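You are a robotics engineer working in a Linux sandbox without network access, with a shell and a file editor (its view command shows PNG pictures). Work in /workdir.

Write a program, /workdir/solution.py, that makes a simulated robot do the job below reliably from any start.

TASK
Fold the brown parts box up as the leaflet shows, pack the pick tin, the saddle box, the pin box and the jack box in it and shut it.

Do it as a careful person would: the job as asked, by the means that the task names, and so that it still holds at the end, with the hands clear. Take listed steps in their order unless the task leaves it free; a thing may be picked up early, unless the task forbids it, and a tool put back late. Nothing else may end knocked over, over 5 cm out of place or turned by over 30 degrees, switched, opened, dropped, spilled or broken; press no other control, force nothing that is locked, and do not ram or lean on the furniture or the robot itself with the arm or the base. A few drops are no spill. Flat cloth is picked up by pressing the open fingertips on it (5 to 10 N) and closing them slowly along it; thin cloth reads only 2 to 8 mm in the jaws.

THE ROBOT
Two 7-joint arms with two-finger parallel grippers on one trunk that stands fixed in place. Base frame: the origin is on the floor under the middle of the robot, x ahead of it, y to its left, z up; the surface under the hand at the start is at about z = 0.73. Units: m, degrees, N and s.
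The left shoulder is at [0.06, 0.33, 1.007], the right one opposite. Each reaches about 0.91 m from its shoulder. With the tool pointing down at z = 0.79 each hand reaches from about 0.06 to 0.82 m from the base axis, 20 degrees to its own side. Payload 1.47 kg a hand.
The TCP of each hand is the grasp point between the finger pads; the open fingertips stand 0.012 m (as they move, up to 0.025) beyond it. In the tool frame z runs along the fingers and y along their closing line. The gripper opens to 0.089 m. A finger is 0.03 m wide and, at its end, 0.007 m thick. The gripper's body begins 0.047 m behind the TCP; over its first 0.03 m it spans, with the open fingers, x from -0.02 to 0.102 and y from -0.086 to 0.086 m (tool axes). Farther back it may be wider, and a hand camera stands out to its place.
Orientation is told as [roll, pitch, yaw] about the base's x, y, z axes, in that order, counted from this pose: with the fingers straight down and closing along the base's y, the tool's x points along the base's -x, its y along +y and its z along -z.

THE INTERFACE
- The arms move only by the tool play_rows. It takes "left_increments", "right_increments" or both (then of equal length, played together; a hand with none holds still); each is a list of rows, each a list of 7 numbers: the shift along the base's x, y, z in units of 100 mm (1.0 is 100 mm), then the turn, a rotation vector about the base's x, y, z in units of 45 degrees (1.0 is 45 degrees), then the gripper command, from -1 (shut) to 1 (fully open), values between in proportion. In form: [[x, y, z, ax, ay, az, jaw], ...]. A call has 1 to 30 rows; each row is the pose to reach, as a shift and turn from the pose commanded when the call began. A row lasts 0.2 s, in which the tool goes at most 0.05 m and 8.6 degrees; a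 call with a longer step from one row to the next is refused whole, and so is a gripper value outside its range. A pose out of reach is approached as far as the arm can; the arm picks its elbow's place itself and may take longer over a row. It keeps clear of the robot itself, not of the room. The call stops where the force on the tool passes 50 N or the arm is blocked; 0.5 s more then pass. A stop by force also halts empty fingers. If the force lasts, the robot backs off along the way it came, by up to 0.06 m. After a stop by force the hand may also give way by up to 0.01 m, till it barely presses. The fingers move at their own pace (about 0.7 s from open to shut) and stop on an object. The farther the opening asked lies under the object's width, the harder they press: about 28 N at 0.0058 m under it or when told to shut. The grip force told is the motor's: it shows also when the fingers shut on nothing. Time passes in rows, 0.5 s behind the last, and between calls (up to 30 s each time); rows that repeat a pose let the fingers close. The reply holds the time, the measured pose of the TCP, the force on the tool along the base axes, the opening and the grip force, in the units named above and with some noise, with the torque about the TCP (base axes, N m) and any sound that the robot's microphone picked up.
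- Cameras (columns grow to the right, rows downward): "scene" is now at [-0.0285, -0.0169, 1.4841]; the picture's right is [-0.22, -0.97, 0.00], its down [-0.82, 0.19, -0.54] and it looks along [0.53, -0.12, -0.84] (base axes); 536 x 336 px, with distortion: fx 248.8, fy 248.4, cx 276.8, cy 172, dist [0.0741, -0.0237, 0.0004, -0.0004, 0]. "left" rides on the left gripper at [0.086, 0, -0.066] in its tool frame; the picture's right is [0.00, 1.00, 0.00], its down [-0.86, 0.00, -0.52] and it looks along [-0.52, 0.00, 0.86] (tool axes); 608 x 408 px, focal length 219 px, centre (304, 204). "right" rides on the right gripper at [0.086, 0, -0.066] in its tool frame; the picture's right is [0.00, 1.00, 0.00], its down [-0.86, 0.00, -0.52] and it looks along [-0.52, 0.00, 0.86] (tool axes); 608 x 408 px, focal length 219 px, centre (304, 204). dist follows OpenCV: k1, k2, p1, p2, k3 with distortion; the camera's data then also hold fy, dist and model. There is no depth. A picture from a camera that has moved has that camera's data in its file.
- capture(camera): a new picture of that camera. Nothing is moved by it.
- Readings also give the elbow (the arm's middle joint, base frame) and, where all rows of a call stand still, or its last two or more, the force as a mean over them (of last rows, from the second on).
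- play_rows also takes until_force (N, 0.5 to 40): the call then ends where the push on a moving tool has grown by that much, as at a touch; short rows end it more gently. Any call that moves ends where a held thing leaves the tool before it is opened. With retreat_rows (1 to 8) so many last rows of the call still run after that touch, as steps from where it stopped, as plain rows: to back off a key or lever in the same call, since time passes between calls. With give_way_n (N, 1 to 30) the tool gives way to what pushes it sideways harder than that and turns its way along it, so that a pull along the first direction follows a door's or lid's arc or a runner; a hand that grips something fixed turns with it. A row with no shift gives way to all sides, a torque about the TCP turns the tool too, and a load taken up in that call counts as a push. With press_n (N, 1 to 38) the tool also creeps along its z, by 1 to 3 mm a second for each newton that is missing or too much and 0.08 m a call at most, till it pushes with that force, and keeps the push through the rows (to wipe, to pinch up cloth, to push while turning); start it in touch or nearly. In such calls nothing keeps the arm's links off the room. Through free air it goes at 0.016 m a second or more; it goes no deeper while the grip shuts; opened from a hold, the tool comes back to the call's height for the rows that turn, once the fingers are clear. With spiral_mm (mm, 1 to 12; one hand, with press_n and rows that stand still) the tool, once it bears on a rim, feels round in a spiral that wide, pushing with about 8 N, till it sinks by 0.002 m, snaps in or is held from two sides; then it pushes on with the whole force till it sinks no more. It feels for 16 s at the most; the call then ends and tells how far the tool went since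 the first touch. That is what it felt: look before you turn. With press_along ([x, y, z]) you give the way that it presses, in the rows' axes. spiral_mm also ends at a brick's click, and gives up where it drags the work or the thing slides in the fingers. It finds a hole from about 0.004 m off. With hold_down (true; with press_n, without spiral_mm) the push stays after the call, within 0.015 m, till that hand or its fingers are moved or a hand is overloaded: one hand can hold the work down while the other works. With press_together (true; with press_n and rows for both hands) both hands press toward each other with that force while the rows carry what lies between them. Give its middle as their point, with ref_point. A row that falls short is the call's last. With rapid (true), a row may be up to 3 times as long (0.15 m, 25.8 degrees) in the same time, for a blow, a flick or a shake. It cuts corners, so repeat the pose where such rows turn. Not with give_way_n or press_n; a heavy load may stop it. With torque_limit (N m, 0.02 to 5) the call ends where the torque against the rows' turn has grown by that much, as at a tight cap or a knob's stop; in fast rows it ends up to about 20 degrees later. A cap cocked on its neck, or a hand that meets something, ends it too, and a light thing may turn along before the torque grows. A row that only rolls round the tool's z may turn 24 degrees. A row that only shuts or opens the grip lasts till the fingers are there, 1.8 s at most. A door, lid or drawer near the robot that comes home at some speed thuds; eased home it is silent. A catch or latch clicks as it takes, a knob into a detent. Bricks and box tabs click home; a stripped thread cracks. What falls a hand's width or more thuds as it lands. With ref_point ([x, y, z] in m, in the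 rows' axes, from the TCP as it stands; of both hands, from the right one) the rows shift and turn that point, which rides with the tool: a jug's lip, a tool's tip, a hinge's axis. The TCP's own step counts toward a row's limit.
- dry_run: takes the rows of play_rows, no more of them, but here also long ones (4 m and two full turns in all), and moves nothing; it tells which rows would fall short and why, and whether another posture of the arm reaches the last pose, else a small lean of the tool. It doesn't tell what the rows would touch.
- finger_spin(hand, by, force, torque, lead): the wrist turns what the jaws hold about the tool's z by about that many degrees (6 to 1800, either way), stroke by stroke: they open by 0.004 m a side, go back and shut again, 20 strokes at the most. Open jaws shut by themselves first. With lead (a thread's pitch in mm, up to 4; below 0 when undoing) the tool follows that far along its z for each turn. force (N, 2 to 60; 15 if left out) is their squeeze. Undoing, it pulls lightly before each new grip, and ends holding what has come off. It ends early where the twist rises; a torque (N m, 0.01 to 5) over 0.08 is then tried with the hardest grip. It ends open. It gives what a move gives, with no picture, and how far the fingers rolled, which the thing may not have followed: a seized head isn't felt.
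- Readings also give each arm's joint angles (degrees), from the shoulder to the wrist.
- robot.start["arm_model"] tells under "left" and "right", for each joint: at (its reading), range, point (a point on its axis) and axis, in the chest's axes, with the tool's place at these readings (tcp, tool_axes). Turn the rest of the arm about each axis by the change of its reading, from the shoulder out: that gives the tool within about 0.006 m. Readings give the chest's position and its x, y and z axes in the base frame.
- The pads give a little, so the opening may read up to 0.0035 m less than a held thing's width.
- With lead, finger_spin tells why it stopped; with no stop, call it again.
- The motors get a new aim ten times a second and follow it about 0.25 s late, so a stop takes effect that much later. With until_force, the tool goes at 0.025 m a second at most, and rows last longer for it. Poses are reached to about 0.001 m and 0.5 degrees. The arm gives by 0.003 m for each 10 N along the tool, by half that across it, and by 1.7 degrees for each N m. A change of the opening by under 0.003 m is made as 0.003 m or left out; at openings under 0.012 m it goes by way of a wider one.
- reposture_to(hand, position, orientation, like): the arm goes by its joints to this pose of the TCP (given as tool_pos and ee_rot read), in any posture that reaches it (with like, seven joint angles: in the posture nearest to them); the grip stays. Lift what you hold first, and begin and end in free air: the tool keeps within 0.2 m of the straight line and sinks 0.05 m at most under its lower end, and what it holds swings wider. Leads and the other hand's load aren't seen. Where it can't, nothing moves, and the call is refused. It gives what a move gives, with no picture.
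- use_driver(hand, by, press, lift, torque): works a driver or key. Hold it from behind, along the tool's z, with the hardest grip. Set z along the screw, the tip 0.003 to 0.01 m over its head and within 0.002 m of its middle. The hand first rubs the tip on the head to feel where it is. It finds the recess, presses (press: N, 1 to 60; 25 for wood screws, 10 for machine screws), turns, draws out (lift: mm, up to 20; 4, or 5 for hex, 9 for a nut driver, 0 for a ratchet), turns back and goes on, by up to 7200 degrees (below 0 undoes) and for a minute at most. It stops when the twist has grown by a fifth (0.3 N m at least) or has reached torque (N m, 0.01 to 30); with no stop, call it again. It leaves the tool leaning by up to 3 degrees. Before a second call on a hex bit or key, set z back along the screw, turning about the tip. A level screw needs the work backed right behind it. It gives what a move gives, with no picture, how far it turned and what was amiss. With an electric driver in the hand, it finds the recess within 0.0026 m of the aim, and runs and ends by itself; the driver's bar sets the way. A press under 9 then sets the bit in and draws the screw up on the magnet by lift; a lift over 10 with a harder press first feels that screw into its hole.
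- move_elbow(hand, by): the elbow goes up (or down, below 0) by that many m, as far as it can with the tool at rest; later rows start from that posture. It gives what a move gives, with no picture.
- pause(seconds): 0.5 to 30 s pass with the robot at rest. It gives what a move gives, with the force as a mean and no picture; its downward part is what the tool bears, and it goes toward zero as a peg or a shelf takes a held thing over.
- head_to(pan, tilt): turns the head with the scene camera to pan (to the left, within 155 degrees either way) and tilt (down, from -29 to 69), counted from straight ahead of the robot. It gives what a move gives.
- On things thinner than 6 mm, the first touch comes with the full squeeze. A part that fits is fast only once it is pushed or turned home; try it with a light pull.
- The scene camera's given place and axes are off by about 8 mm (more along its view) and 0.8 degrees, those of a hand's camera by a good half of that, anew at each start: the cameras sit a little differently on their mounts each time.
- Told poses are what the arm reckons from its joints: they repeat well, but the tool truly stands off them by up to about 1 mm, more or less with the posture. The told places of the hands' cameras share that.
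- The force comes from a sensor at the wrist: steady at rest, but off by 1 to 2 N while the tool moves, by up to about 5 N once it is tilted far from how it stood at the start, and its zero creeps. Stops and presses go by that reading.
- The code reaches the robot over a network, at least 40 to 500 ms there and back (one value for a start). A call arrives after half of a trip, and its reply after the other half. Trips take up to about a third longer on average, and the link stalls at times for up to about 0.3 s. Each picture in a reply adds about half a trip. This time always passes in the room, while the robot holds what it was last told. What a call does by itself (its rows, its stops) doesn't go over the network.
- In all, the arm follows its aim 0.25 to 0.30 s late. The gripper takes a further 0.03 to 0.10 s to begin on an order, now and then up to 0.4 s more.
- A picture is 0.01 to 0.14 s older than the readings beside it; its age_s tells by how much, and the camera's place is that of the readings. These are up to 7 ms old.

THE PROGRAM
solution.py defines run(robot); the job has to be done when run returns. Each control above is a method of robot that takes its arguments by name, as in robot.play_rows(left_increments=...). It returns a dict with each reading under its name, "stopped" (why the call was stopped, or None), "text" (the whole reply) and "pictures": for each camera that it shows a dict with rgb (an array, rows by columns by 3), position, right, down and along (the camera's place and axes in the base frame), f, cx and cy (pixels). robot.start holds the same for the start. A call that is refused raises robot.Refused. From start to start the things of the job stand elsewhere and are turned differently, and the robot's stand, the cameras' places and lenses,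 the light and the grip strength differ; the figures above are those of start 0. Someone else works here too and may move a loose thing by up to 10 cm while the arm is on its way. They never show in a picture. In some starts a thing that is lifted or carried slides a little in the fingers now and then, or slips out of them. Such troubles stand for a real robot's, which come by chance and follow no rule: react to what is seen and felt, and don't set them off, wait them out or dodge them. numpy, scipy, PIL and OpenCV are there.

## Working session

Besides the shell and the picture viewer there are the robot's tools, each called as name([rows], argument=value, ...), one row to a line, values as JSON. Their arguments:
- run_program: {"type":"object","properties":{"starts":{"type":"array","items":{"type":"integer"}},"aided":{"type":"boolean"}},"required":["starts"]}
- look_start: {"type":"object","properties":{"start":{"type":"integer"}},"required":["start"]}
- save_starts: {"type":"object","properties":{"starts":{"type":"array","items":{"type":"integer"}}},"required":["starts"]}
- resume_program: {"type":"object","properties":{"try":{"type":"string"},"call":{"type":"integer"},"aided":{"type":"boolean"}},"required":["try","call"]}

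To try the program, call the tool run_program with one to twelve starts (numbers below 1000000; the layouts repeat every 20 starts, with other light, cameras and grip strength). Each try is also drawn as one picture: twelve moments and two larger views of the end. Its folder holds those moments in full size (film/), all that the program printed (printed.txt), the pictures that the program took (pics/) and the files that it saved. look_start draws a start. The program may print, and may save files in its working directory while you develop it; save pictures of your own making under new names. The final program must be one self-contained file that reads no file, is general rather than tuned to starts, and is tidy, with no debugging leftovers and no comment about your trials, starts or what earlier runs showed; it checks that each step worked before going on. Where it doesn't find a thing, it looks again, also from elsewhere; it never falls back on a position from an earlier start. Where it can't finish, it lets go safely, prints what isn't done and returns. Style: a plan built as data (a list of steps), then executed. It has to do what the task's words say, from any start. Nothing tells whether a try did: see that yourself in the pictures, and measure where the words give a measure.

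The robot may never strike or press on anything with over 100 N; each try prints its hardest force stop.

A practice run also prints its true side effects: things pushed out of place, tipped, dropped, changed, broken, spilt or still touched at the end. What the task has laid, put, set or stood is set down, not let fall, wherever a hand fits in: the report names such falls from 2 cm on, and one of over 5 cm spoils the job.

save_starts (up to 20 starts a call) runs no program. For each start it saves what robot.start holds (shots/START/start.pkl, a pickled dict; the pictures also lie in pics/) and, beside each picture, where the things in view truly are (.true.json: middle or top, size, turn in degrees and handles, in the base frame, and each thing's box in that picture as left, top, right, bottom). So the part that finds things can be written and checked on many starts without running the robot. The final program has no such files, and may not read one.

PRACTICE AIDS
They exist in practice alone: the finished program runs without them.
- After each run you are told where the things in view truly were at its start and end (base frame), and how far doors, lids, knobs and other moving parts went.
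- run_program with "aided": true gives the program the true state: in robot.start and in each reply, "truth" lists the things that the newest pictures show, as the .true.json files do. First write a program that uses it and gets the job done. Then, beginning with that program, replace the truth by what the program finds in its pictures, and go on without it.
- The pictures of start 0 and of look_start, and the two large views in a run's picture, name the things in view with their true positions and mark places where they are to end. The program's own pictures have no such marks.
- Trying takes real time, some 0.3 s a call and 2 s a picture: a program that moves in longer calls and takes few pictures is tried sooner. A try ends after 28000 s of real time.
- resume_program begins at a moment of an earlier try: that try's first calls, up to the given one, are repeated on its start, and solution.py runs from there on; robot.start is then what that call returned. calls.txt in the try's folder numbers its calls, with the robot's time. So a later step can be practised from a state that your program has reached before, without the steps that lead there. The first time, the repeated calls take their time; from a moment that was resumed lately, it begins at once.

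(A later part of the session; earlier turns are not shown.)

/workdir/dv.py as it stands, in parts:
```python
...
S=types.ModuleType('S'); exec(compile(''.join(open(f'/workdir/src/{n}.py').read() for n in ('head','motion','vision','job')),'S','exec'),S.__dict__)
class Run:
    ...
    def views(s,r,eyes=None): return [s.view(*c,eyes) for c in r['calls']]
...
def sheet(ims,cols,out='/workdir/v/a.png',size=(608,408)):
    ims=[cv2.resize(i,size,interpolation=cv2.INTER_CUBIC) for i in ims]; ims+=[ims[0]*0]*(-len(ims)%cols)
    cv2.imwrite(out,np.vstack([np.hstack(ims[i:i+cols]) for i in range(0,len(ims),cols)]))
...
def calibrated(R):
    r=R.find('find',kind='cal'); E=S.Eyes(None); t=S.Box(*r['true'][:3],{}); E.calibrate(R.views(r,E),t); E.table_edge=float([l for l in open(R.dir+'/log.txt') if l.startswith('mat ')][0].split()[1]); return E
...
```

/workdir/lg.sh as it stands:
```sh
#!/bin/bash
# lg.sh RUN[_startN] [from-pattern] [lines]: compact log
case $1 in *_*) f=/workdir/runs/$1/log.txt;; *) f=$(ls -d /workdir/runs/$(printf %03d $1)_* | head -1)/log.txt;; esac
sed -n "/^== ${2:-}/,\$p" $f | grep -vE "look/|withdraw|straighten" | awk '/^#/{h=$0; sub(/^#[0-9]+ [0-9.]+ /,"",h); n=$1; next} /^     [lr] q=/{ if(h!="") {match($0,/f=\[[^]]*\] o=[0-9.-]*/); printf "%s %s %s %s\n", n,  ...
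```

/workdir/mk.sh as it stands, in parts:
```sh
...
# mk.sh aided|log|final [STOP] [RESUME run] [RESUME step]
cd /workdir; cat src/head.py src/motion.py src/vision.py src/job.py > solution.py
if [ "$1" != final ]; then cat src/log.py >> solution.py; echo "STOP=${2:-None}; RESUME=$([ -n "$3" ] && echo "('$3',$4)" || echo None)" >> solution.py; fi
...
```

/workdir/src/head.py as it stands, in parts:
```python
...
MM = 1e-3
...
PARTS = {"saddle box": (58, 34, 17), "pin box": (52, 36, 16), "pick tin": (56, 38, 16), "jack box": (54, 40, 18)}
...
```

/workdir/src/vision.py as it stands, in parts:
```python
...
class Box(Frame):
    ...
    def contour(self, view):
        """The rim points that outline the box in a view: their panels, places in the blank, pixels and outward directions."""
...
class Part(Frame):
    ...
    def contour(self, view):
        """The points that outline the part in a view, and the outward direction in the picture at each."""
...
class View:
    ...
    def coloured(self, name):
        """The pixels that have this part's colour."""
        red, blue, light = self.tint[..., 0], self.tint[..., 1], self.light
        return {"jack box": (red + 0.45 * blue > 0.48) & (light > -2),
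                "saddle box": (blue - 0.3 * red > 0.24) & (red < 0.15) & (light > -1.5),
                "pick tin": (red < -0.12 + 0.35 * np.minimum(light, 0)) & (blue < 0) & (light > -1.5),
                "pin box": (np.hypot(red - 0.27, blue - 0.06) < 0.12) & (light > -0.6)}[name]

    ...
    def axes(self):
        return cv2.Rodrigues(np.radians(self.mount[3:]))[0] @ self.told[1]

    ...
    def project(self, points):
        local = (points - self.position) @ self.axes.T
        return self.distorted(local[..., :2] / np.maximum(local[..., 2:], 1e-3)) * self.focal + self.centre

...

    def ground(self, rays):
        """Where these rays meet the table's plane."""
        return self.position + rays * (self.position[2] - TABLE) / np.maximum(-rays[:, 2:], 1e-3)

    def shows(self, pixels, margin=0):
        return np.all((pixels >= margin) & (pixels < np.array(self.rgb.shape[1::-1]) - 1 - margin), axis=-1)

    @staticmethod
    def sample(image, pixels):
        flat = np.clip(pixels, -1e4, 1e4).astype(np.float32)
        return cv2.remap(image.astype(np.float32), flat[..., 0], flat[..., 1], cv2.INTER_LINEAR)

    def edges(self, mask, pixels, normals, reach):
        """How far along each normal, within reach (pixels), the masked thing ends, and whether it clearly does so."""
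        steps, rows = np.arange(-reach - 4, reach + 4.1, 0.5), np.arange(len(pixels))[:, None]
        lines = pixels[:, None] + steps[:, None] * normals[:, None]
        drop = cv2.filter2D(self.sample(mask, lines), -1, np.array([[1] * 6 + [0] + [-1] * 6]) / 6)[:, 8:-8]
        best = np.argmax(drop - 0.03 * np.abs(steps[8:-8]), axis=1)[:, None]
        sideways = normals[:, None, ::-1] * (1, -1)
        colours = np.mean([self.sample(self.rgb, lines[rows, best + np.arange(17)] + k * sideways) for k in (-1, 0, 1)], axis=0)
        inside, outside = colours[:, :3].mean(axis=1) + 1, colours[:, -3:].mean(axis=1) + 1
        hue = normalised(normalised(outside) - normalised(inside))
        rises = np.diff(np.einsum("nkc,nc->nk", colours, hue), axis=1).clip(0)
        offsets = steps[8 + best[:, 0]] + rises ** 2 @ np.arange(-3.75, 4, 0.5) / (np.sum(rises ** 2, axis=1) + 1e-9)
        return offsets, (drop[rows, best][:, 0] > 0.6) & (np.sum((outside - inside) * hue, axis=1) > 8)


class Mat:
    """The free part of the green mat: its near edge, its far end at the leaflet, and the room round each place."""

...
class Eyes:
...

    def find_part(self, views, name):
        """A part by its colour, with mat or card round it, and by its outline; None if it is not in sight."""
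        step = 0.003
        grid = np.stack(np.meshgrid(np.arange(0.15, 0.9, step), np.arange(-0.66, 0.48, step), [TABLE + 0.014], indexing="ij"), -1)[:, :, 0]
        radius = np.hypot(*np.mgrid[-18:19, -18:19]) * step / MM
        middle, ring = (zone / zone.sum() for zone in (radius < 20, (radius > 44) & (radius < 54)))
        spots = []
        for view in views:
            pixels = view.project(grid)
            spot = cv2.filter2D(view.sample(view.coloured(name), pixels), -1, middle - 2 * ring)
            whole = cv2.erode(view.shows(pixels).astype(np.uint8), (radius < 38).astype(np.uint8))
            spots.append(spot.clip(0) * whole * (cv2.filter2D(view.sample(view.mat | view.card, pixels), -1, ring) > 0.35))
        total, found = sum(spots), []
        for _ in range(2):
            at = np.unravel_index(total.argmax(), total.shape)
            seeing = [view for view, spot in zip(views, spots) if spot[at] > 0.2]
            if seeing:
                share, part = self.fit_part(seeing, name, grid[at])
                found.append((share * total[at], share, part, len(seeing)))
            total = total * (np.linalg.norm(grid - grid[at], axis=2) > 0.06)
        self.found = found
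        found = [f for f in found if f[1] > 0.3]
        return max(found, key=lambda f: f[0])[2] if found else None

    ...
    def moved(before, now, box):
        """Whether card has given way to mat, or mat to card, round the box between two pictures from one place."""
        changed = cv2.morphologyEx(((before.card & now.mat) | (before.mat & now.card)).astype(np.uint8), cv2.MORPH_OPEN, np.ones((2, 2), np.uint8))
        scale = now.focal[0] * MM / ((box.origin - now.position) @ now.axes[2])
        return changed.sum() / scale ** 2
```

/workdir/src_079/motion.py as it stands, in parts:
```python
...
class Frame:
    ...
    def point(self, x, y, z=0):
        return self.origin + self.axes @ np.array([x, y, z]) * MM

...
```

```bash
cd /workdir && sed -n 330,640p src/job.py
```

```text
                choices.append((not self.arms.could_go(hand, way), twisted, -ease, hand, flipped))
        choices = [c for c in sorted(choices) if c[0] == min(choices)[0]]
        return choices[self.attempt // 3 % len(choices)][3:]

    def raise_side(self):
        """Raises a side wall and, by it, brings the blank to where both hands can work on it."""
        arms, box = self.arms, self.box
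        up = [h for h in HANDS if box[SIDES[self.side_hinge(h)[0]]] > 30]
        hand, flipped = self.choose_side([OTHER[up[0]]] if up and self.stands_at("sides") else up[:1] or HANDS)
        side, hinge = self.side_hinge(hand, flipped)
        away = 90 + 90 * side
        self.hold(OTHER[hand], 0, 0, away + np.clip(wrap(-90 * SIGN[hand] - box.yaw - away), -25, 25))
        self.lift(hinge, 49.5, box[SIDES[side]], push=14)
        arms.move({hand: hinge.under(70, 22, 20)}, speed=0.04)
        self.pinch(hand, hinge.astride(70, 0))
        self.withdraw(OTHER[hand])
        arms.move({hand: hinge.astride(90, 0)}, carrying=True)
        if not self.stands_at("sides"):
            self.drag(hand, self.station("sides"))
            hinge = self.side_hinge(hand, flipped)[1]
        arms.move({hand: hinge.astride(52, 0)}, turn=30)
        self.release(hand)

    def sides_up(self, count):
        return self.stands_at("sides") and sum(self.box[name] > 30 for name in SIDES.values()) >= count

    def crease_sides(self):
        """Both hands bend the side walls far inward, against each other, so that they spring back to upright."""
        arms, hinges = self.arms, {h: self.side_hinge(h)[1] for h in HANDS}

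        def along(points):
            return {h: [hinge.centred(d, z, 15) for d, z in points] for h, hinge in hinges.items()}

        path = [(35, 18), (14, 21), (0, 23), (-12, 26), (-22, 28), (-29, 27), (-35.5, 20)]
        self.approach({h: way[0] for h, way in along([(62, 18)]).items()}, 80)
        arms.move(along(path), speed=0.05)
        arms.pause(7)
        arms.move(along(path[-2::-1]), speed=0.03)

    def fold_ears(self, end):
        """Sweeps the two ears at the back (1) or the front (-1) inward, well past square."""
        arms, box, hand = self.arms, self.box, LEFT if end > 0 else RIGHT
        self.hold(OTHER[hand], 0, 4 - 4 * end, -90 * end, lean=22)
        for side in (-1, 1):
            def behind(angle, radius, offset):
                cos, sin = unit(angle)
                return box.pose(side * (87 + offset - 0.95 * radius * sin), end * (76.6 + radius * cos), 16, tool(90 * end + 180, 15, 90 * end))

            if box[EARS[side, end]] < 55:
                way = [behind(a, 44, 13) for a in (-20, 0, 30, 60, 85)] + [behind(a, 36, -13) for a in (100, 120, 146 + 8 * end)]
                arms.go({hand: behind(-48, 45, 13)}, 75)
                arms.move({hand: way}, speed=0.07)
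                arms.pause(2)
                arms.move({hand: way[-2:-5:-1]}, speed=0.05)

    def ears_in(self, end):
        return all(self.box[EARS[side, end]] >= 55 for side in (-1, 1))

    def front_hinge(self):
        return Hinge(self.box, (0, -69.1), -90, RIGHT)

    def curl(self):
        """The angle between the front wall and the inner wall."""
        return self.box["wall top"] + self.box["inner wall"]

    def crease_wall_top(self):
        """Overbends this crease first: the wall top must come down on the ears, and later drop the tabs into their slots.

        The outer finger slides along the table to the crease; as the fingers shut, the inner one keeps the front wall flat.
        """
        arms, hinge = self.arms, self.front_hinge()
        self.hold(LEFT, 0, 18, 90)
        if on_inner_wall([self.box[name] for name in ROLL], 47)[1] < 15:
            path = (-2, 12, 10), (-6, 26, 14), (-14, 39, 19), (-25, 50, 25), (-31, 54, 28)
            for _ in range(3):
                if self.pry(hinge, 103, path, [hinge.pose(92, 46, 34, 50), hinge.pose(114, 45, 34, 50)], 8):
                    break
        else:
            arms.go({RIGHT: hinge.pose(118, 30, 38, 30)}, 80)
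        self.slip_under(hinge, 106)
        arms.move({RIGHT: [hinge.pose(d, 4.5, 38, gap) for d, gap in ((75, 40), (60, 40), (51, 34), (50, 20), (50, 8))]}, speed=0.03)
        self.pinch(RIGHT, hinge.centred(50.5, 4.5, 36), most=15)
        arms.move({RIGHT: [hinge.centred(49.5, 3.5, 15), hinge.centred(48.5, 3.5, -10)]}, turn=20, carrying=True)
        arms.pause(4)
        arms.move({RIGHT: hinge.centred(50, 4.5, 30)}, turn=20, carrying=True)
        self.release(RIGHT)

    def raise_front_wall(self):
        """Draws the front wall up by the inner wall, far enough for a fingertip to get under it."""
        arms, hinge, (front, top, inner) = self.arms, self.front_hinge(), (self.box[name] for name in ROLL)

        def astride(*angles):
            return hinge.centred(*on_inner_wall(angles, 24), 90 - sum(angles))

        self.hold(LEFT, 0, 18, 90)
        self.grab(RIGHT, astride(front, top, inner), 100)
        way = [astride(a, min(top, 100 - a - inner / 2), inner / 2) for a in np.linspace(front, 62, 6)[1:]]
        arms.move({RIGHT: way}, speed=0.04, turn=25, rest=8, carrying=True)
        arms.move({RIGHT: way[-2:1:-1]}, speed=0.04, turn=25, carrying=True)
        self.release(RIGHT)

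    def roll_inner_wall(self):
        """One finger stands the front wall up, the other curls the inner wall down and squeezes its tabs home."""
        arms, hinge = self.arms, self.front_hinge()
        self.hold(LEFT, 0, 18, 90)
        arms.go({RIGHT: hinge.pose(70, 30, 50, 80)}, 130)
        arms.move({RIGHT: [hinge.pose(*p) for p in ((60, 8, 50, 80), (40, 9, 50, 80), (30, 26, 50, 80))]}, speed=0.05)
        way = [hinge.pose(*p) for p in ((16, 33, 50, 80), (2, 36, 50, 80), (2, 34, 48, 58))]
        way += [hinge.spanning(*p) for p in (((-43, 53), (2, 22)), ((-41, 32), (1, 17)), ((-30, 16), (1, 10)),
                                             ((-23, 7), (1.5, 7)), ((-12, 7), (1.5, 7)), ((-4, 7), (-3, 7)))]
        arms.clicks = 0
        arms.move({RIGHT: way}, speed=0.03, turn=20)
        for lean in (7, 9, 11, 12):
            for rock in (lean, -5):
                middle = (arms.measured(RIGHT).tip - hinge.origin) @ hinge.out / MM
                arms.move({RIGHT: hinge.centred(middle, 7, rock)}, turn=15, rest=2)
            if arms.opening(RIGHT) < 11.5:
                break
        arms.move({RIGHT: hinge.centred(middle, 7, 0)}, turn=15, rest=2)
        self.release(RIGHT)

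    def press_tabs_home(self):
        arms, hinge = self.arms, self.front_hinge()
        self.approach({RIGHT: hinge.centred(-7.5, 66, 0)})
        arms.move({RIGHT: [hinge.centred(-7.5, z, 0) for z in (58, 45)]}, speed=0.03, rest=3)

    def fold_back_wall(self):
        """Rolls the tray over onto its back wall, so that the table creases it, and leaves the lid lying flat."""
        arms, box = self.arms, self.box
        grip, pivot, axis = box.pose(0, -65.6, 7, tool(180)), box.point(0, 69.1, 1.5), -box.axes[:, 0]

        def rolled(tray, hand, back, rise):
            pads = grip.backed(15).swung(pivot, axis, tray).tip + box.axes @ (0, -back, rise) * MM
            return Pose(pads, grip.swung(pivot, axis, hand).axes, 0).backed(-15)

        self.grab(LEFT, grip, 100, least=8, most=14)
        way = [rolled(*p) for p in ((15, 17, 8, 5), (30, 35, 20, 10), (45, 52, 34, 13), (62, 70, 50, 10), (76, 83, 64, 4),
                                    (86, 90, 70, -2), (96, 90, 70, -2))]
        for p in way: arms.move({LEFT: p}, speed=0.08, turn=20, carrying=True)
        arms.pause(5)
        arms.move({LEFT: [rolled(*p) for p in ((85, 83, 70, 0), (68, 68, 70, 0), (50, 50, 70, 0))]}, speed=0.08, turn=20, carrying=True)
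        self.box = Box(*box.point(0, -70)[:2], box.yaw, box.angles)
        self.drag(LEFT, self.station("flap"))
        self.release(LEFT)

    def square_up(self, hinge, angle):
        """Bends a wing or the flap to square and lets it spring back."""
        self.lift(hinge, 41, angle)
        way = [hinge.under(*p) for p in ((40, 22.5, 38), (60, 22.5, 28), (80, 22.5, 10), (92, 22.5, 0))]
        self.arms.move({hinge.hand: way[2:]}, speed=0.04)
        self.arms.move({hinge.hand: way[-2::-1] + [hinge.under(40, 57, 38)]}, speed=0.06)

    def fold_flap(self):
        """The flap gets only a light crease: its spring against the front wall is what keeps the lid shut."""
        self.hold_lid(RIGHT, -55, 195, 180)
        self.square_up(Hinge(self.box, (40, 246), 90, LEFT), self.box["lid flap"])

    def fold_wing(self, side):
        """Overbends a wing so that it springs back to square; farther each time that it has stayed short."""
        arms, hand, angle = self.arms, LEFT if side > 0 else RIGHT, self.box[WINGS[side]]
        hinge = Hinge(self.box, (82 * side, 196), 90 - 90 * side, hand)
        self.hold_lid(OTHER[hand], -40 * side, 185, 90 + 90 * side)
        if angle < 40:
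            self.square_up(hinge, angle)
            arms.move({hand: [hinge.centred(57, 22, 20), hinge.centred(47, 14, 20)]}, speed=0.06)
        else:
            arms.go({hand: hinge.centred(50, 16, 20)}, 80)
        bend = self.wing_bends[side] = min(172, self.wing_bends[side] + 1.5 * (90 - angle)) if angle > 60 and side in self.wing_bends else 157
        way = [hinge.centred(26, 13, 18), hinge.centred(12, 15, 15)]
        for radius, (cos, sin) in zip((17, 22, 25.4, 25.4), map(unit, np.linspace(110, bend, 4))):
            way.append(hinge.centred(radius * cos + 4 * sin + 4, radius * sin - 1.5 * cos + 2.5, 15))
        arms.move({hand: way}, speed=0.05)
        arms.pause(4)
        arms.move({hand: way[-2::-1]}, speed=0.025)

    def set_tray_down(self):
        """Turns the box back by a wing and raises the lid until the tray stands on its floor."""
        self.grab(LEFT, self.box.pose(82, 190, 16, tool(90, 15, 90)), 120)
        self.drag(LEFT, self.station("packing"))
        box, grip = self.box, self.arms.aim[LEFT]
        way = [grip.swung(box.point(0, 69.1, 1.5), box.axes[:, 0], part * box["tray"]) for part in (0.25, 0.5, 0.75, 1)]
        self.arms.move({LEFT: way}, speed=0.08, turn=20, carrying=True)
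        self.release(LEFT)

    def shut_lid(self):
        """The left hand swings the lid over and backs the box; the right one steadies it, then tucks the flap in."""
        arms, box = self.arms, self.box
        behind, crease = Hinge(box, (0, 0), 90, LEFT), np.array([69.1, 50.4])

        def pushing(angle, radius, clear=0):
            point = (69.1, 1.5) + 48.9 * unit(min(angle, 90)) + radius * unit(angle)
            return behind.centred(*(point + (1.5 + finger_reach(angle + 90, 45) + clear) * unit(angle - 90)), 45)

        def clamping(angle, depth):
            backstop = np.array([70.5, 45])
            start = crease + (1.5 - depth) * unit(angle - 90) - backstop
            along = start @ unit(angle)
            return behind.spanning(backstop + start + (np.sqrt(along ** 2 - start @ start + 76 ** 2) - along) * unit(angle), backstop)

        def tucking(angle, flap, clear=0):
            y, z = crease + 128 * unit(angle) + 32 * unit(angle + flap) + (1.5 + finger_reach(angle + flap + 90, -45) + clear) * unit(angle + flap - 90)
            return box.pose(0, y, max(z, 59), tool(180, 45, -90))

        def in_front(y, z, lean=52):
            return box.pose(0, y, z, tool(180, lean, -90))

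        start = min(box["back wall"] + box["lid"] - 2, 80)
        self.approach({RIGHT: in_front(-60, 68), LEFT: pushing(start, 135, 45)}, 190)
        arms.move({RIGHT: [in_front(-60, 58), in_front(-60, 51)]}, speed=0.03, rest=2)
        arms.move({LEFT: pushing(start, 100, 8)}, speed=0.1)
        arms.move({LEFT: [pushing(a, np.interp(a, (41, 90, 138), (100, 80, 68))) for a in np.linspace(start + 6, 138, 9)]}, speed=0.08)
        arms.move({LEFT: clamping(138, 0)}, speed=0.04)
        arms.move({RIGHT: [in_front(-61, 62), in_front(-100, 75), in_front(-100, 150, 45), tucking(138, 40, 10)]}, speed=0.1)
        free = arms.force(LEFT)
        for stages in (((138, 50), (139, 65), (140, 80), (142, 95), (145, 112)), ((150, 114), (155, 115)), ((159, 115), (164, 113))):
            arms.move({LEFT: [clamping(a, 1) for a, _ in stages], RIGHT: [tucking(*s) for s in stages]}, speed=0.04)
            if (arms.force(LEFT) - free)[2] > 12:
                raise Trouble("the lid is caught on a wall")
        arms.move({RIGHT: in_front(-100, 70, 45)}, speed=0.04)
        for angle in (170, 175, 180):
            arms.move({LEFT: clamping(angle, 1.5)}, speed=0.02)
            if (arms.force(LEFT) - free)[2] > 12:
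                raise Trouble("the lid is caught on a wall")
        arms.pause(6)
        pose = arms.aim[LEFT]
        arms.move({LEFT: [pose.shifted(box.axes @ by * MM) for by in ((0, 6, 5), (0, 12, 35))]}, speed=0.015)

    def is_shut(self):
        return self.box["back wall"] + self.box["lid"] > 172

    # ------------------------------------------------------------ running the plan

    def let_go(self):
        """Sets down what is carried, frees both hands and draws them back."""
        arms = self.arms
        arms.settle(*HANDS)
        if self.carried and arms.opening(RIGHT) > self.carried[1] - 5:
            arms.lower(RIGHT, TABLE + 0.004)
        self.carried = None
        for hand in sorted(HANDS, key=lambda h: h == self.holder):
            pose = arms.aim[hand]
            if pose.tip[2] < TABLE + 0.19:
                if arms.opening(hand) > pose.gap / MM + 1.2:
                    pose = pose.opened(arms.opening(hand) + 16)
                arms.move({hand: [pose, pose.backed(50)]}, speed=0.06)
        arms.settle(*HANDS)

    def carry_out(self, step):
        """Repeats a step until its test holds on a fresh look; tells whether it came to that."""
        troubled = self.acted = False
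        for attempt in range(step.tries + 1):
            try:
                if troubled:
                    self.let_go()
                if attempt and self.mat:
                    self.look(step.bends)
                troubled = False
                if step.done(self, *step.args):
                    return True
                if attempt < step.tries:
                    self.attempt = attempt
                    step.act(self, *step.args)
                    self.acted = True
            except Trouble as trouble:
                print(f"{step.name}: {trouble}")
                troubled = True
        return False


Step = namedtuple("Step", "name act done args bends tries", defaults=((), (), 4))

PLAN = [
    Step("find the blank", Job.survey, lambda job: job.mat is not None),
    *(Step(f"set the {name} aside", Job.set_aside, Job.is_aside, (name,), tries=5) for name in PARTS),
    Step("raise the first side", Job.raise_side, lambda job: job.sides_up(1), bends=tuple(SIDES.values()), tries=6),
    Step("raise the second side", Job.raise_side, lambda job: job.sides_up(2), bends=tuple(SIDES.values()), tries=6),
    Step("crease the sides", Job.crease_sides, lambda job: min(job.box[name] for name in SIDES.values()) > 78,
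         bends=(*SIDES.values(), *EARS.values())),
    Step("turn the front to the right hand", Job.bring, Job.stands_at, ("walls",)),
    Step("fold the back ears in", Job.fold_ears, Job.ears_in, (1,), (EARS[-1, 1], EARS[1, 1])),
    Step("fold the front ears in", Job.fold_ears, Job.ears_in, (-1,), (EARS[-1, -1], EARS[1, -1])),
    Step("crease the wall top", Job.crease_wall_top, lambda job: job.curl() > 45, bends=ROLL, tries=5),
    Step("raise the front wall", Job.raise_front_wall, lambda job: job.box["front wall"] > 17, bends=ROLL),
    Step("roll the inner wall into its slots", Job.roll_inner_wall, lambda job: job.box["front wall"] > 78, bends=ROLL, tries=3),
    Step("press the tabs home", Job.press_tabs_home, lambda job: job.box["front wall"] > 78 and (job.arms.clicks > 1 or job.acted), bends=ROLL),
    Step("fold the back wall up", Job.fold_back_wall, lambda job: job.box["back wall"] > 25, bends=("back wall", "tray")),
    Step("bring the flap to the left hand", Job.bring, Job.stands_at, ("flap",), ("tray",)),
    Step("fold the lid's flap", Job.fold_flap, lambda job: job.box["lid flap"] > 30, bends=("lid flap", "tray")),
    Step("turn the wings to the hands", Job.bring, Job.stands_at, ("wings",), ("tray",)),
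    *(Step(f"fold the {name}", Job.fold_wing, lambda job, side: job.box[WINGS[side]] > 85, (side,), (name, "tray")) for side, name in WINGS.items()),
    Step("set the tray down", Job.set_tray_down, lambda job: not job.box.tipped, bends=("tray",)),
    Step("bring the tray to the parts", Job.bring, Job.stands_at, ("packing",)),
    Step("make sure of the tabs", Job.press_tabs_home, lambda job: job.box["front wall"] > 78 and job.acted, bends=ROLL),
    *(Step(f"pack the {name}", Job.pack, Job.is_packed, (name,), tries=5) for name in PARTS),
    Step("shut the lid", Job.shut_lid, Job.is_shut, bends=("back wall", "lid", "lid flap")),
]


def run(robot):
    job = Job(robot)
    for index, step in enumerate(PLAN):
        if not job.carry_out(step):
            try:
                job.let_go()
                job.withdraw(*HANDS)
            except Trouble as trouble:
                print(f"drawing back: {trouble}")
            print("Not done: " + "; ".join(s.name for s in PLAN[index:]))
            return
    print("The box is folded, packed and shut.")
```

```bash
cd /workdir && cat dv.py && cat t11.py && cat t12.py && cat t7.py
```

```text
"offline helpers"
import sys,pickle,json,glob,types,os,time,numpy as np,cv2
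np.set_printoptions(precision=1,suppress=True,linewidth=200)
S=types.ModuleType('S'); exec(compile(''.join(open(f'/workdir/src/{n}.py').read() for n in ('head','motion','vision','job')),'S','exec'),S.__dict__)
class Run:
    def __init__(s,name):
        s.name=name=str(name); s.dir='/workdir/runs/'+name if '_' in name else glob.glob(f'/workdir/runs/{int(name):03d}_*')[0]; s.rec=pickle.load(open(s.dir+'/rec.pkl','rb'))
        calls=[int(l.split()[0]) for l in open(s.dir+'/calls.txt') if l.split() and l.split()[-1]=='capture']
        files=sorted((f for f in glob.glob(s.dir+'/pics/*.png') if not os.path.basename(f).startswith('000')),key=lambda f:int(os.path.basename(f).split('_')[0]))
        s.files=dict(zip(calls[::-1],files[::-1])); s.cache={}
    def picture(s,call):
        f=s.files[call]; p=json.load(open(f[:-4]+'.json')); p['rgb']=cv2.imread(f)[...,::-1].copy(); return p
    def view(s,call,cam,eyes=None):
        assert s.files[call].endswith(cam+'.png'),(call,cam,s.files[call])
        return S.View(cam,s.picture(call),*([eyes.mounts[cam]] if eyes else []))
    def views(s,r,eyes=None): return [s.view(*c,eyes) for c in r['calls']]
    def find(s,step,kind='box',k=-1): return [r for r in s.rec if r['kind']==kind and r['step'].startswith(step)][k]
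def sheet(ims,cols,out='/workdir/v/a.png',size=(608,408)):
    ims=[cv2.resize(i,size,interpolation=cv2.INTER_CUBIC) for i in ims]; ims+=[ims[0]*0]*(-len(ims)%cols)
    cv2.imwrite(out,np.vstack([np.hstack(ims[i:i+cols]) for i in range(0,len(ims),cols)]))
FULL=['074_start9','077_start2','077_start4','077_start6','078_start8','078_start10','078_start15','078_start16','078_start18']
def draw(v,b,zoom=2,crop=True,size=(640,440)):
    im=cv2.resize(v.rgb[...,::-1].astype(np.uint8),None,fx=4,fy=4,interpolation=cv2.INTER_CUBIC); allp=[]
    for i,p in enumerate(S.PANELS.values()):
        q=v.project(b.placed(np.full(len(p.outline),i),np.c_[p.outline,np.zeros(len(p.outline))])); allp.append(q)
        cv2.polylines(im,[np.int32((np.clip(q,-2e3,2e3)+.5)*4)],True,(255,0,255),2 if v.camera!='scene' else 1,cv2.LINE_AA)
    if crop:
        q=np.concatenate(allp); lo=np.maximum(q.min(0)-20,0).astype(int)*4; hi=(q.max(0)+20).astype(int)*4; im=im[lo[1]:hi[1],lo[0]:hi[0]]
    return cv2.resize(im,size,interpolation=cv2.INTER_AREA)
SH={'left side':'LS','right side':'RS','left front ear':'LFE','right front ear':'RFE','left back ear':'LBE','right back ear':'RBE','front wall':'FW','wall top':'WT','inner wall':'IW','back wall':'BW','lid':'LID','left lid wing':'LW','right lid wing':'RW','lid flap':'FL','tray':'TR'}
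def calibrated(R):
    r=R.find('find',kind='cal'); E=S.Eyes(None); t=S.Box(*r['true'][:3],{}); E.calibrate(R.views(r,E),t); E.table_edge=float([l for l in open(R.dir+'/log.txt') if l.startswith('mat ')][0].split()[1]); return E
class Plot:
    def __init__(s,xl,yl,size=(500,400)):
        s.xl,s.yl,s.size=xl,yl,size; s.im=np.full((size[1],size[0],3),255,np.uint8)
        for x in np.arange(np.ceil(xl[0]*5),xl[1]*5)/5: p=s.at(x,yl[0]); cv2.line(s.im,(p[0],0),(p[0],size[1]),(220,)*3); cv2.putText(s.im,f'{x:.1f}',(p[0]-10,size[1]-4),0,.35,(0,0,0))
        for y in np.arange(np.ceil(yl[0]*5),yl[1]*5)/5: p=s.at(xl[0],y); cv2.line(s.im,(0,p[1]),(size[0],p[1]),(220,)*3); cv2.putText(s.im,f'{y:.1f}',(2,p[1]),0,.35,(0,0,0))
    def at(s,x,y): return int((x-s.xl[0])/(s.xl[1]-s.xl[0])*s.size[0]),int((s.yl[1]-y)/(s.yl[1]-s.yl[0])*s.size[1])
    def plot(s,X,Y,c):
        for x,y in zip(X,Y): cv2.circle(s.im,s.at(x,y),1,{'b':(255,0,0),'r':(0,0,255),'g':(0,160,0),'k':(0,0,0),'m':(255,0,255),'c':(200,200,0),'y':(0,170,255)}[c],-1)
def drawm(v,b,E,size=(950,650)):
    im=cv2.resize(v.rgb[...,::-1].astype(np.uint8),None,fx=4,fy=4,interpolation=cv2.INTER_CUBIC); p,r,px,n=b.contour(v); off,ok=v.edges(v.card,px,n,3)
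    for a,nn,o,k in zip(px,n,off,ok):
        cv2.circle(im,tuple(np.int32((a+.5)*4)),2,(255,0,255) if k else (0,0,0),-1)
        if k: cv2.line(im,tuple(np.int32((a+.5)*4)),tuple(np.int32((a+nn*o*5+.5)*4)),(0,255,255),2)
    lo=np.maximum(px.min(0)-12,0).astype(int)*4; hi=(px.max(0)+12).astype(int)*4
    return cv2.resize(im[lo[1]:hi[1],lo[0]:hi[0]],size,interpolation=cv2.INTER_AREA)
from dv import *
import multiprocessing as mp
def one(n):
    R=Run(n); E=calibrated(R); out=[n]; err={1:[],3:[]}; mv=[]; last=None; T=[]; second=[]
    for k,r in enumerate(R.rec):
        if r['kind']=='moved':
            vs=R.views(r,E); mv.append((round(E.moved(*vs,S.Box(*r['box']))),vs[0].camera[0],r['step'][:14],r['moved']))
        if r['kind']!='part': continue
        if r['calls']!=last: vs=R.views(r,E); last=r['calls']
        t=next((x[r['name']] for x in r['truth'] if r['name'] in x),None); t0=time.time(); p=E.find_part(vs,r['name']); T.append(time.time()-t0)
        info=' '.join(f'[{a:.2f} {b:.2f} {c.origin[:2]*1e3} {d}]' for a,b,c,d in E.found)
        if t is None or p is None:
            if t or p is None: out.append(f"{k} {r['step']} {r['name']} {len(vs)} truth {t and t['centre']} {info}")
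            continue
        e=np.r_[(p.origin[:2]-t['centre'][:2])*1e3,S.wrap(p.yaw-t['yaw'],180)]; err[len(vs)].append(np.r_[e,max(E.found,key=lambda f:f[0])[1]*100])
        second+=[f[1] for f in E.found if f[2].distance(p)>30]
        if np.linalg.norm(e[:2])>(3 if len(vs)==1 else 6) or abs(e[2])>(3 if len(vs)==1 else 8): out.append(f"{k} {r['step']} {r['name']} {len(vs)} {e} {info}")
    for c in err: a=np.array(err[c]); out.append(f'{c} views: n={len(a)} mean {a.mean(0)} sd {a.std(0)} minshare {a[:,3].min():.0f}')
    out.append(f'time {np.mean(T):.2f} second {np.round(sorted(second)[-3:],2).tolist()} moved {sorted(mv)[-3:]}')
    return '\n   '.join(out)
if __name__=='__main__':
    with mp.Pool(2) as P:
        for o in P.imap(one,sys.argv[1:] or FULL): print(o,flush=True)
from dv import *
ims=[]
for n,k in (('077_start4',23),('077_start4',85),('077_start4',91),('078_start8',29),('078_start15',23),('078_start16',91),('077_start6',4),('078_start10',4)):
    R=Run(n); E=calibrated(R); r=R.rec[k]; vs=R.views(r,E); p=E.find_part(vs,r['name']); t=next(x[r['name']] for x in r['truth'] if r['name'] in x); t=S.Part(*t['centre'][:2],t['yaw'],p.size); v=vs[-1]
    c=np.round(v.project(t.point(0,0,8))); W=110 if len(vs)==1 else 60; z=460/W
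    im=cv2.resize(cv2.getRectSubPix(v.rgb[...,::-1].astype(np.uint8),(W,W),tuple(map(float,c))),(460,460),interpolation=cv2.INTER_CUBIC)
    m=cv2.resize(cv2.getRectSubPix(v.coloured(r['name']).astype(np.uint8)*255,(W,W),tuple(map(float,c))),(110,110)); im[:110,:110]=m[...,None]
    for q,col in ((p,(255,0,255)),(t,(0,255,255))):
        for a in v.project(q.contour(v)[0]): cv2.circle(im,tuple(np.int32((a-c)*z+229.5)),2,col,-1)
    ims.append(im)
sheet(ims,4,size=(460,460))
from dv import *
import multiprocessing as mp
def one(n):
    R=Run(n); out=[n]; E=S.Eyes(None); r=R.rec[0]; t=S.Box(*r['true']); t0=time.time(); b=E.find_box(R.views(r,E),None); s=E.share; e1=(b.origin-t.origin)[:2]*1e3
    b=E.calibrate(R.views(R.find('find',kind='cal'),E),b); E.table_edge=float([l for l in open(R.dir+'/log.txt') if l.startswith('mat ')][0].split()[1])
    out.append(f'survey {s:.2f} {e1} {E.share:.2f} {(b.origin-t.origin)[:2]*1e3} {S.wrap(b.yaw-t.yaw):.1f} {time.time()-t0:.1f}s'); shares=[]; T=0
    for k,r in enumerate(R.rec):
        if r['kind']!='box' or r['step'].startswith('set the') and 'tray' not in r['step'] or not r['old']: continue
        vs=R.views(r,E); t=S.Box(*r['true']); t0=time.time()
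        try: b=E.find_box(vs,S.Box(*r['old'][:3],b.angles),r['bent'])
        except S.Trouble as e: out.append(f"{k} {r['step']} {e} {E.share}"); b=t; continue
        T+=time.time()-t0; shares.append(E.share); e=(b.origin-t.origin)[:2]*1e3; bad=' '.join(f'{SH[k]}={t[k]:.0f}{b[k]-t[k]:+.0f}' for k in SH if abs(b[k]-t[k])>(3.5 if 'ear' not in k and k not in S.ROLL[1:] else 15))
        if bad or np.linalg.norm(e)>(4 if t.tipped else 2.5) or E.path!='near': out.append(f"{k} {r['step'][:18]:18} {e} {S.wrap(b.yaw-t.yaw):.1f} s{E.share:.2f} {E.path if E.path!='near' else ''} {bad}")
    return '\n   '.join(out)+f'\n   shares {min(shares):.2f} {np.median(shares):.2f} time {T:.0f}'
if __name__=='__main__':
    with mp.Pool(2) as P:
        for o in P.imap(one,sys.argv[1:] or FULL): print(o,flush=True)
```

```bash
cd /workdir && export OMP_NUM_THREADS=1 OPENBLAS_NUM_THREADS=1 && python3 t12.py
```

```text
(no output)
```

View /workdir/v/a.png

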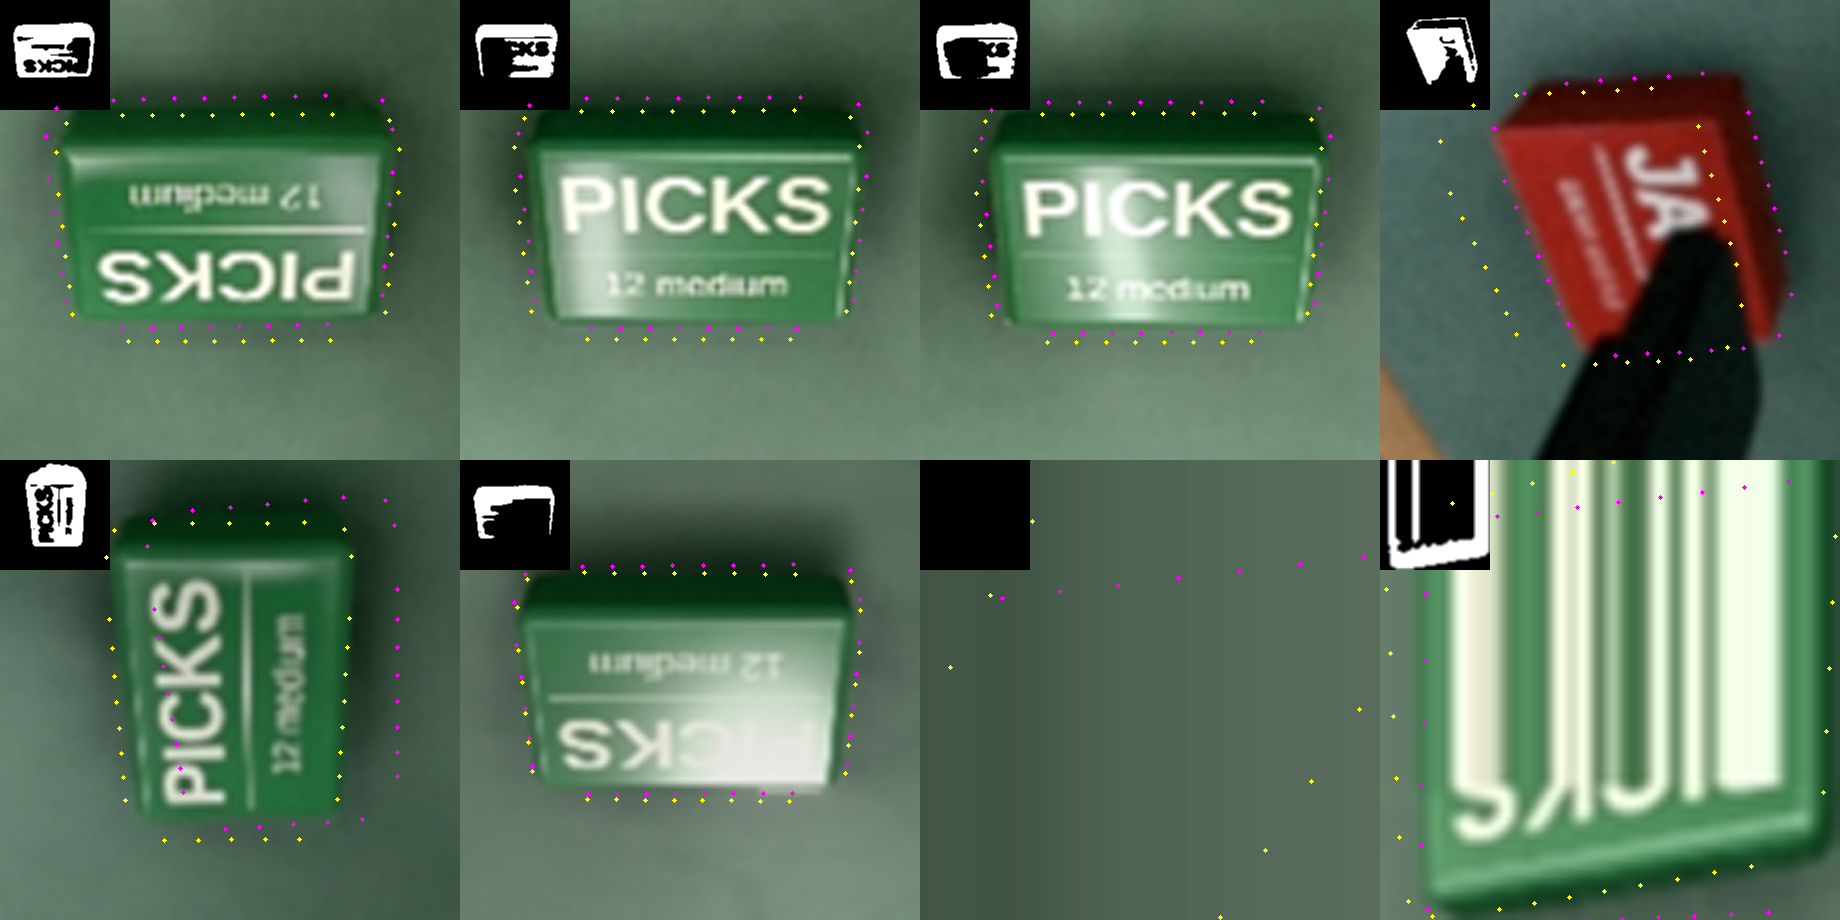

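```bash
cd /workdir && export OMP_NUM_THREADS=1 OPENBLAS_NUM_THREADS=1 && python3 - <<'E'
import re
s=open('src/vision.py').read()
a=s.index("    @staticmethod\n    def fit_part"); b=s.index("    def find_part")
s=s[:a]+'''    @staticmethod
    def fit_part(views, name, place):
        """The pose near a place at which the part's outline has the most contrast; returns that contrast (0 to 1) too."""
        rounding = (2, 2, 1) if name == "pick tin" else 0
        part = Part(*place[:2], 0, np.subtract(PARTS[name], rounding))
        masks = [cv2.GaussianBlur(view.coloured(name).astype(np.float32), (0, 0), 0.8) for view in views]
        for step, count, turns in ((2.0, 10, range(0, 180, 6)), (0.7, 5, range(-6, 7))):
            shifts, found = np.array(list(product(*[range(-count, count + 1)] * 2, [0]))) * step * MM, []
            for turn in turns:
                trial, total = Part(*part.origin[:2], part.yaw + turn, part.size), 0
                for view, mask in zip(views, masks):
                    points, normals = trial.contour(view)
                    pixels, reach = view.project(points + shifts[:, None]), max(1, 1.3 * step * view.scale(place))
                    inner, outer = (view.sample(view.rgb, pixels + k * normals) for k in (-reach, reach))
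                    contrast = np.linalg.norm(inner - outer, axis=2) / (np.linalg.norm(inner + outer, axis=2) + 40)
                    spilt = np.maximum(*(view.sample(mask, pixels + k * normals) for k in (reach + 1.5, reach + 4)))
                    total += np.mean(contrast / (contrast + 0.06) * (1 - spilt), axis=1) / len(views)
                found.append((total.max(), Part(*(trial.origin + shifts[total.argmax()])[:2], trial.yaw, part.size)))
            share, part = max(found, key=lambda f: f[0])
        return share, Part(*part.origin[:2], part.yaw, PARTS[name])

'''+s[b:]
s=s.replace('''    def shows(self, pixels, margin=0):''','''    def scale(self, point):
        """Pixels to a mm at this point."""
        return self.focal[0] * MM / ((point - self.position) @ self.axes[2])

    def shows(self, pixels, margin=0):''')
s=s.replace('''        scale = now.focal[0] * MM / ((box.origin - now.position) @ now.axes[2])
        return changed.sum() / scale ** 2''','''        return changed.sum() / now.scale(box.origin) ** 2''')
open('src/vision.py','w').write(s)
E
time python3 t11.py
```

```text
074_start9
   104 pack the jack box jack box 3 [-2.7 11.   5. ] [1.15 0.61 [407.3 -41. ] 2]
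   1 views: n=9 mean [-0.3 -1.  -0.4 77.9] sd [0.5 0.6 0.5 6.4] minshare 66
   3 views: n=42 mean [-1.  -0.7  0.1 71.2] sd [1.2 2.4 2.3 5.6] minshare 58
   time 0.25 second [0.699999988079071, 0.699999988079071, 0.7099999785423279] moved [(0, 's', 'crease the sid', np.False_), (0, 's', 'shut the lid', np.False_), (35, 'l', 'pack the jack ', np.False_)]
077_start2
   98 pack the jack box jack box 3 [-1.7 11.3  4. ] [1.16 0.60 [411.3 -39.7] 2]
   1 views: n=8 mean [ 0.8  0.2  0.1 71.8] sd [ 0.5  0.5  0.6 10.5] minshare 50
   3 views: n=39 mean [ 2.3  0.7  0.3 73.7] sd [1.3 2.  1.7 5.9] minshare 57
   time 0.27 second [0.6700000166893005, 0.6700000166893005, 0.6700000166893005] moved [(25, 'l', 'pack the pick ', np.False_), (40, 's', 'shut the lid', np.False_), (82, 'r', 'fold the left ', np.False_)]
077_start4
   94 pack the pick tin pick tin 3 [-2.3  7.  -5. ] [0.84 0.66 [516.7 -45. ] 3]
   101 pack the jack box jack box 3 [-2.6 13.4 -2. ] [0.88 0.61 [441.4 -39.6] 2]
   1 views: n=9 mean [ 0.  -0.2 -0.2 75.4] sd [1.4 2.  0.6 6.2] minshare 65
   3 views: n=42 mean [-0.9  1.2 -0.1 71.1] sd [1.1 2.8 1.8 6. ] minshare 55
   time 0.24 second [0.5600000023841858, 0.5600000023841858, 0.5600000023841858] moved [(100, 'l', 'pack the pick ', np.False_), (135, 'l', 'pack the pin b', np.False_), (217, 'l', 'pack the jack ', np.False_)]
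077_start6
   4 find the blank pick tin 3 [-13.3  -3.1 -63. ] [0.66 0.59 [ 626.7 -229.1] 2]
   94 pack the pick tin pick tin 3 [-0.3 12.4  2. ] [0.79 0.66 [485.7 -39.6] 2] [0.13 0.55 [415.  87.] 1]
   101 pack the jack box jack box 3 [-4.  11.7 -3. ] [1.13 0.58 [408.  -41.3] 2]
   1 views: n=9 mean [-1.  -0.1 -0.4 72.1] sd [0.4 0.5 0.7 8.6] minshare 54
   3 views: n=42 mean [-2.4  0.6 -1.6 69.9] sd [1.8 3.  9.7 5.3] minshare 55
   time 0.26 second [0.7099999785423279, 0.7200000286102295, 0.7200000286102295] moved [(54, 'l', 'fold the right', np.False_), (58, 'l', 'pack the saddl', np.False_), (92, 'l', 'make sure of t', np.False_)]
078_start8
   29 set the jack box aside jack box 1 [11.3  1.9  1. ] [0.58 0.73 [ 285.3 -181.1] 1]
   76 pack the saddle box saddle box 3 [-2.3  5.7  3. ] [1.42 0.76 [412.7   4.7] 2] [0.37 0.42 [ 514.6 -466.1] 2]
   97 pack the jack box jack box 3 [-2.3 13.3  4. ] [1.18 0.60 [409.7 -38.7] 2]
   1 views: n=10 mean [ 1.7  0.3  0.  71.3] sd [3.2 0.9 1.  9.3] minshare 48
   3 views: n=38 mean [ 0.4  1.6  0.  72. ] sd [1.4 2.4 1.6 6.4] minshare 59
   time 0.25 second [0.6800000071525574, 0.6800000071525574, 0.7599999904632568] moved [(113, 'l', 'pack the jack ', np.False_), (139, 'l', 'pack the pin b', np.False_), (706, 'l', 'pack the saddl', np.False_)]
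078_start10
   104 pack the jack box jack box 3 [-5.7 14.   4. ] [1.06 0.56 [442.3 -40. ] 2]
   1 views: n=9 mean [-1.3 -1.1  0.2 75.2] sd [0.6 0.5 1.2 5.8] minshare 64
   3 views: n=38 mean [-2.5 -1.   0.  71.8] sd [1.3 3.2 1.8 7.5] minshare 54
   time 0.24 second [0.6299999952316284, 0.6299999952316284, 0.699999988079071] moved [(45, 'l', 'raise the firs', np.False_), (69, 'l', 'raise the firs', np.False_), (71, 'l', 'raise the firs', np.False_)]
078_start15
   3 find the blank pin box 3 [ 6.7  1.7 -1. ] [0.82 0.82 [639.7 -21.3] 1] [0.28 0.45 [235.  52.] 2]
   19 set the pin box aside pin box 3 [ 6.3 -0.6  0. ] [1.99 0.67 [ 445.3 -344.6] 3] [0.46 0.69 [ 570.  -426.7] 1]
   21 set the pick tin aside saddle box 3 [ 6.  0. -1.] [1.97 0.72 [ 356. -345.] 3] [0.34 0.57 [ 714.7 -414. ] 1]
   23 set the pick tin aside pick tin 1 [3.3 2.2 1. ] [0.34 0.53 [464.3 -43.8] 1]
   25 set the pick tin aside pick tin 3 [ 6.3  5.5 -5. ] [0.93 0.56 [ 355.3 -429.5] 3]
   31 set the jack box aside jack box 3 [ 8. -3. -4.] [1.42 0.77 [ 358. -528.] 2]
   1 views: n=4 mean [ 2.4  1.6  0.2 72.8] sd [ 0.6  0.5  0.4 12.1] minshare 53
   3 views: n=21 mean [ 4.2  0.3 -0.  71.3] sd [1.9 1.6 1.7 6.5] minshare 56
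   time 0.24 second [0.699999988079071, 0.699999988079071, 0.699999988079071] moved [(0, 's', 'crease the sid', np.False_), (0, 's', 'raise the fron', np.False_), (90, 'r', 'turn the front', np.False_)]
078_start16
   31 set the pick tin aside pick tin 3 [3.2 8.5 1. ] [0.83 0.51 [ 353.2 -425.5] 3]
   97 pack the jack box pin box 3 [ 5.4  2.7 -2. ] [1.29 0.56 [492.4   1.7] 3] [0.28 0.42 [ 193.3 -229.9] 1]
   101 pack the jack box jack box 3 [-2.  12.3  3. ] [1.11 0.58 [408.  -38.7] 2]
   1 views: n=9 mean [ 1.   0.9  0.3 76. ] sd [0.3 0.5 0.7 7.7] minshare 59
   3 views: n=42 mean [ 1.8  1.7  0.3 70.8] sd [1.6 2.1 1.2 7.2] minshare 51
   time 0.26 second [0.5299999713897705, 0.6499999761581421, 0.699999988079071] moved [(17, 'l', 'pack the jack ', np.False_), (27, 'r', 'raise the firs', np.False_), (53, 'r', 'turn the front', np.False_)]
078_start18
   83 pack the pick tin pick tin 1 [-0.1 -3.   0. ] [0.39 0.70 [ 349.9 -438. ] 1]
   99 pack the jack box jack box 3 [-3.4 12.4  5. ] [1.16 0.60 [409.6 -39.6] 2] [0.38 0.47 [303.7 450.1] 2]
   1 views: n=9 mean [ 0.1 -1.9  0.2 76.4] sd [0.6 0.6 0.4 9.3] minshare 54
   3 views: n=42 mean [-0.8 -1.  -0.1 71. ] sd [0.7 2.4 2.  5.9] minshare 57
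   time 0.32 second [0.6499999761581421, 0.699999988079071, 0.7099999785423279] moved [(15, 'l', 'fold the back ', np.False_), (41, 'l', 'fold the right', np.False_), (183, 'l', 'pack the saddl', np.False_)]
real	1m7.881s
user	2m3.595s
sys	0m0.317s
```

```bash
cd /workdir && export OMP_NUM_THREADS=1 OPENBLAS_NUM_THREADS=1 && cat > t12.py <<'E'
from dv import *
ims=[]
for n,k in (('077_start6',4),('078_start15',25),('078_start16',31)):
    R=Run(n); E=calibrated(R); r=R.rec[k]; vs=R.views(r,E); p=E.find_part(vs,r['name']); t=next(x[r['name']] for x in r['truth'] if r['name'] in x); t=S.Part(*t['centre'][:2],t['yaw'],p.size)
    for v in vs:
        c=np.round(v.project(t.point(0,0,8))); W=110 if len(vs)==1 else 70; z=400/W
        im=cv2.resize(cv2.getRectSubPix(v.rgb[...,::-1].astype(np.uint8),(W,W),tuple(map(float,c))),(400,400),interpolation=cv2.INTER_CUBIC)
        m=cv2.resize(cv2.getRectSubPix(v.coloured(r['name']).astype(np.uint8)*255,(W,W),tuple(map(float,c))),(110,110)); im[:110,:110]=m[...,None]
        for q,col in ((p,(255,0,255)),(t,(0,255,255))):
            for a in v.project(q.contour(v)[0]): cv2.circle(im,tuple(np.int32((a-c)*z+199.5)),2,col,-1)
        ims.append(im)
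sheet(ims,3,size=(400,400))
R=Run('078_start8')
for k in range(26,32):
    r=R.rec[k]; print(k,r['kind'],r.get('name'),r['calls'],[x['jack box']['centre'] for x in r['truth'] if 'jack box' in x])
E
python3 t12.py; ./lg.sh 078_start8 "set the jack" 14
```

```text
26 part jack box [(62, 'scene'), (63, 'left'), (64, 'right')] [[0.352, -0.156, 0.739], [0.352, -0.156, 0.739], [0.352, -0.156, 0.739]]
27 part saddle box [(62, 'scene'), (63, 'left'), (64, 'right')] [[0.352, -0.156, 0.739], [0.352, -0.156, 0.739], [0.352, -0.156, 0.739]]
28 part pin box [(62, 'scene'), (63, 'left'), (64, 'right')] [[0.352, -0.156, 0.739], [0.352, -0.156, 0.739], [0.352, -0.156, 0.739]]
29 part jack box [(66, 'right')] [[0.274, -0.183, 0.739]]
30 part jack box [(68, 'right')] [[0.259, -0.188, 0.739]]
31 part jack box [(70, 'right')] [[0.259, -0.188, 0.739]]
== set the jack box aside (after call 64)
#65 set_aside/pick_up/go    r f=[0.5, -0.1, -0.2] o=59.7
#67 set_aside/pick_up/go    r f=[0.4, -0.3, -0.1] o=59.7
#69 set_aside/pick_up/go    r f=[0.4, -0.2, -0.1] o=59.7
#71 set_aside/pick_up    r f=[0.4, -0.4, 0.0] o=53.5
#72 set_aside/pick_up    r f=[0.4, -0.1, -0.4] o=39.9
#73 set_aside/go    r f=[1.0, -0.1, -0.7] o=39.9
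#74 set_aside/put_down    r f=[0.4, -0.1, -0.6] o=39.9
#75 set_aside/put_down/lower ['until_force']   r f=[0.6, -0.5, 0.1] o=39.9
#76 set_aside/put_down    r f=[0.3, -0.4, -0.1] o=54.1
#77 set_aside/put_down    r f=[0.2, -0.3, 0.1] o=54.1
LOOK set the jack box aside | (365,145,-45) 
== raise the first side (after call 81)
#86 raise_side/hold/approach/go    l f=[-0.5, -0.1, -0.5] o=0.0
```

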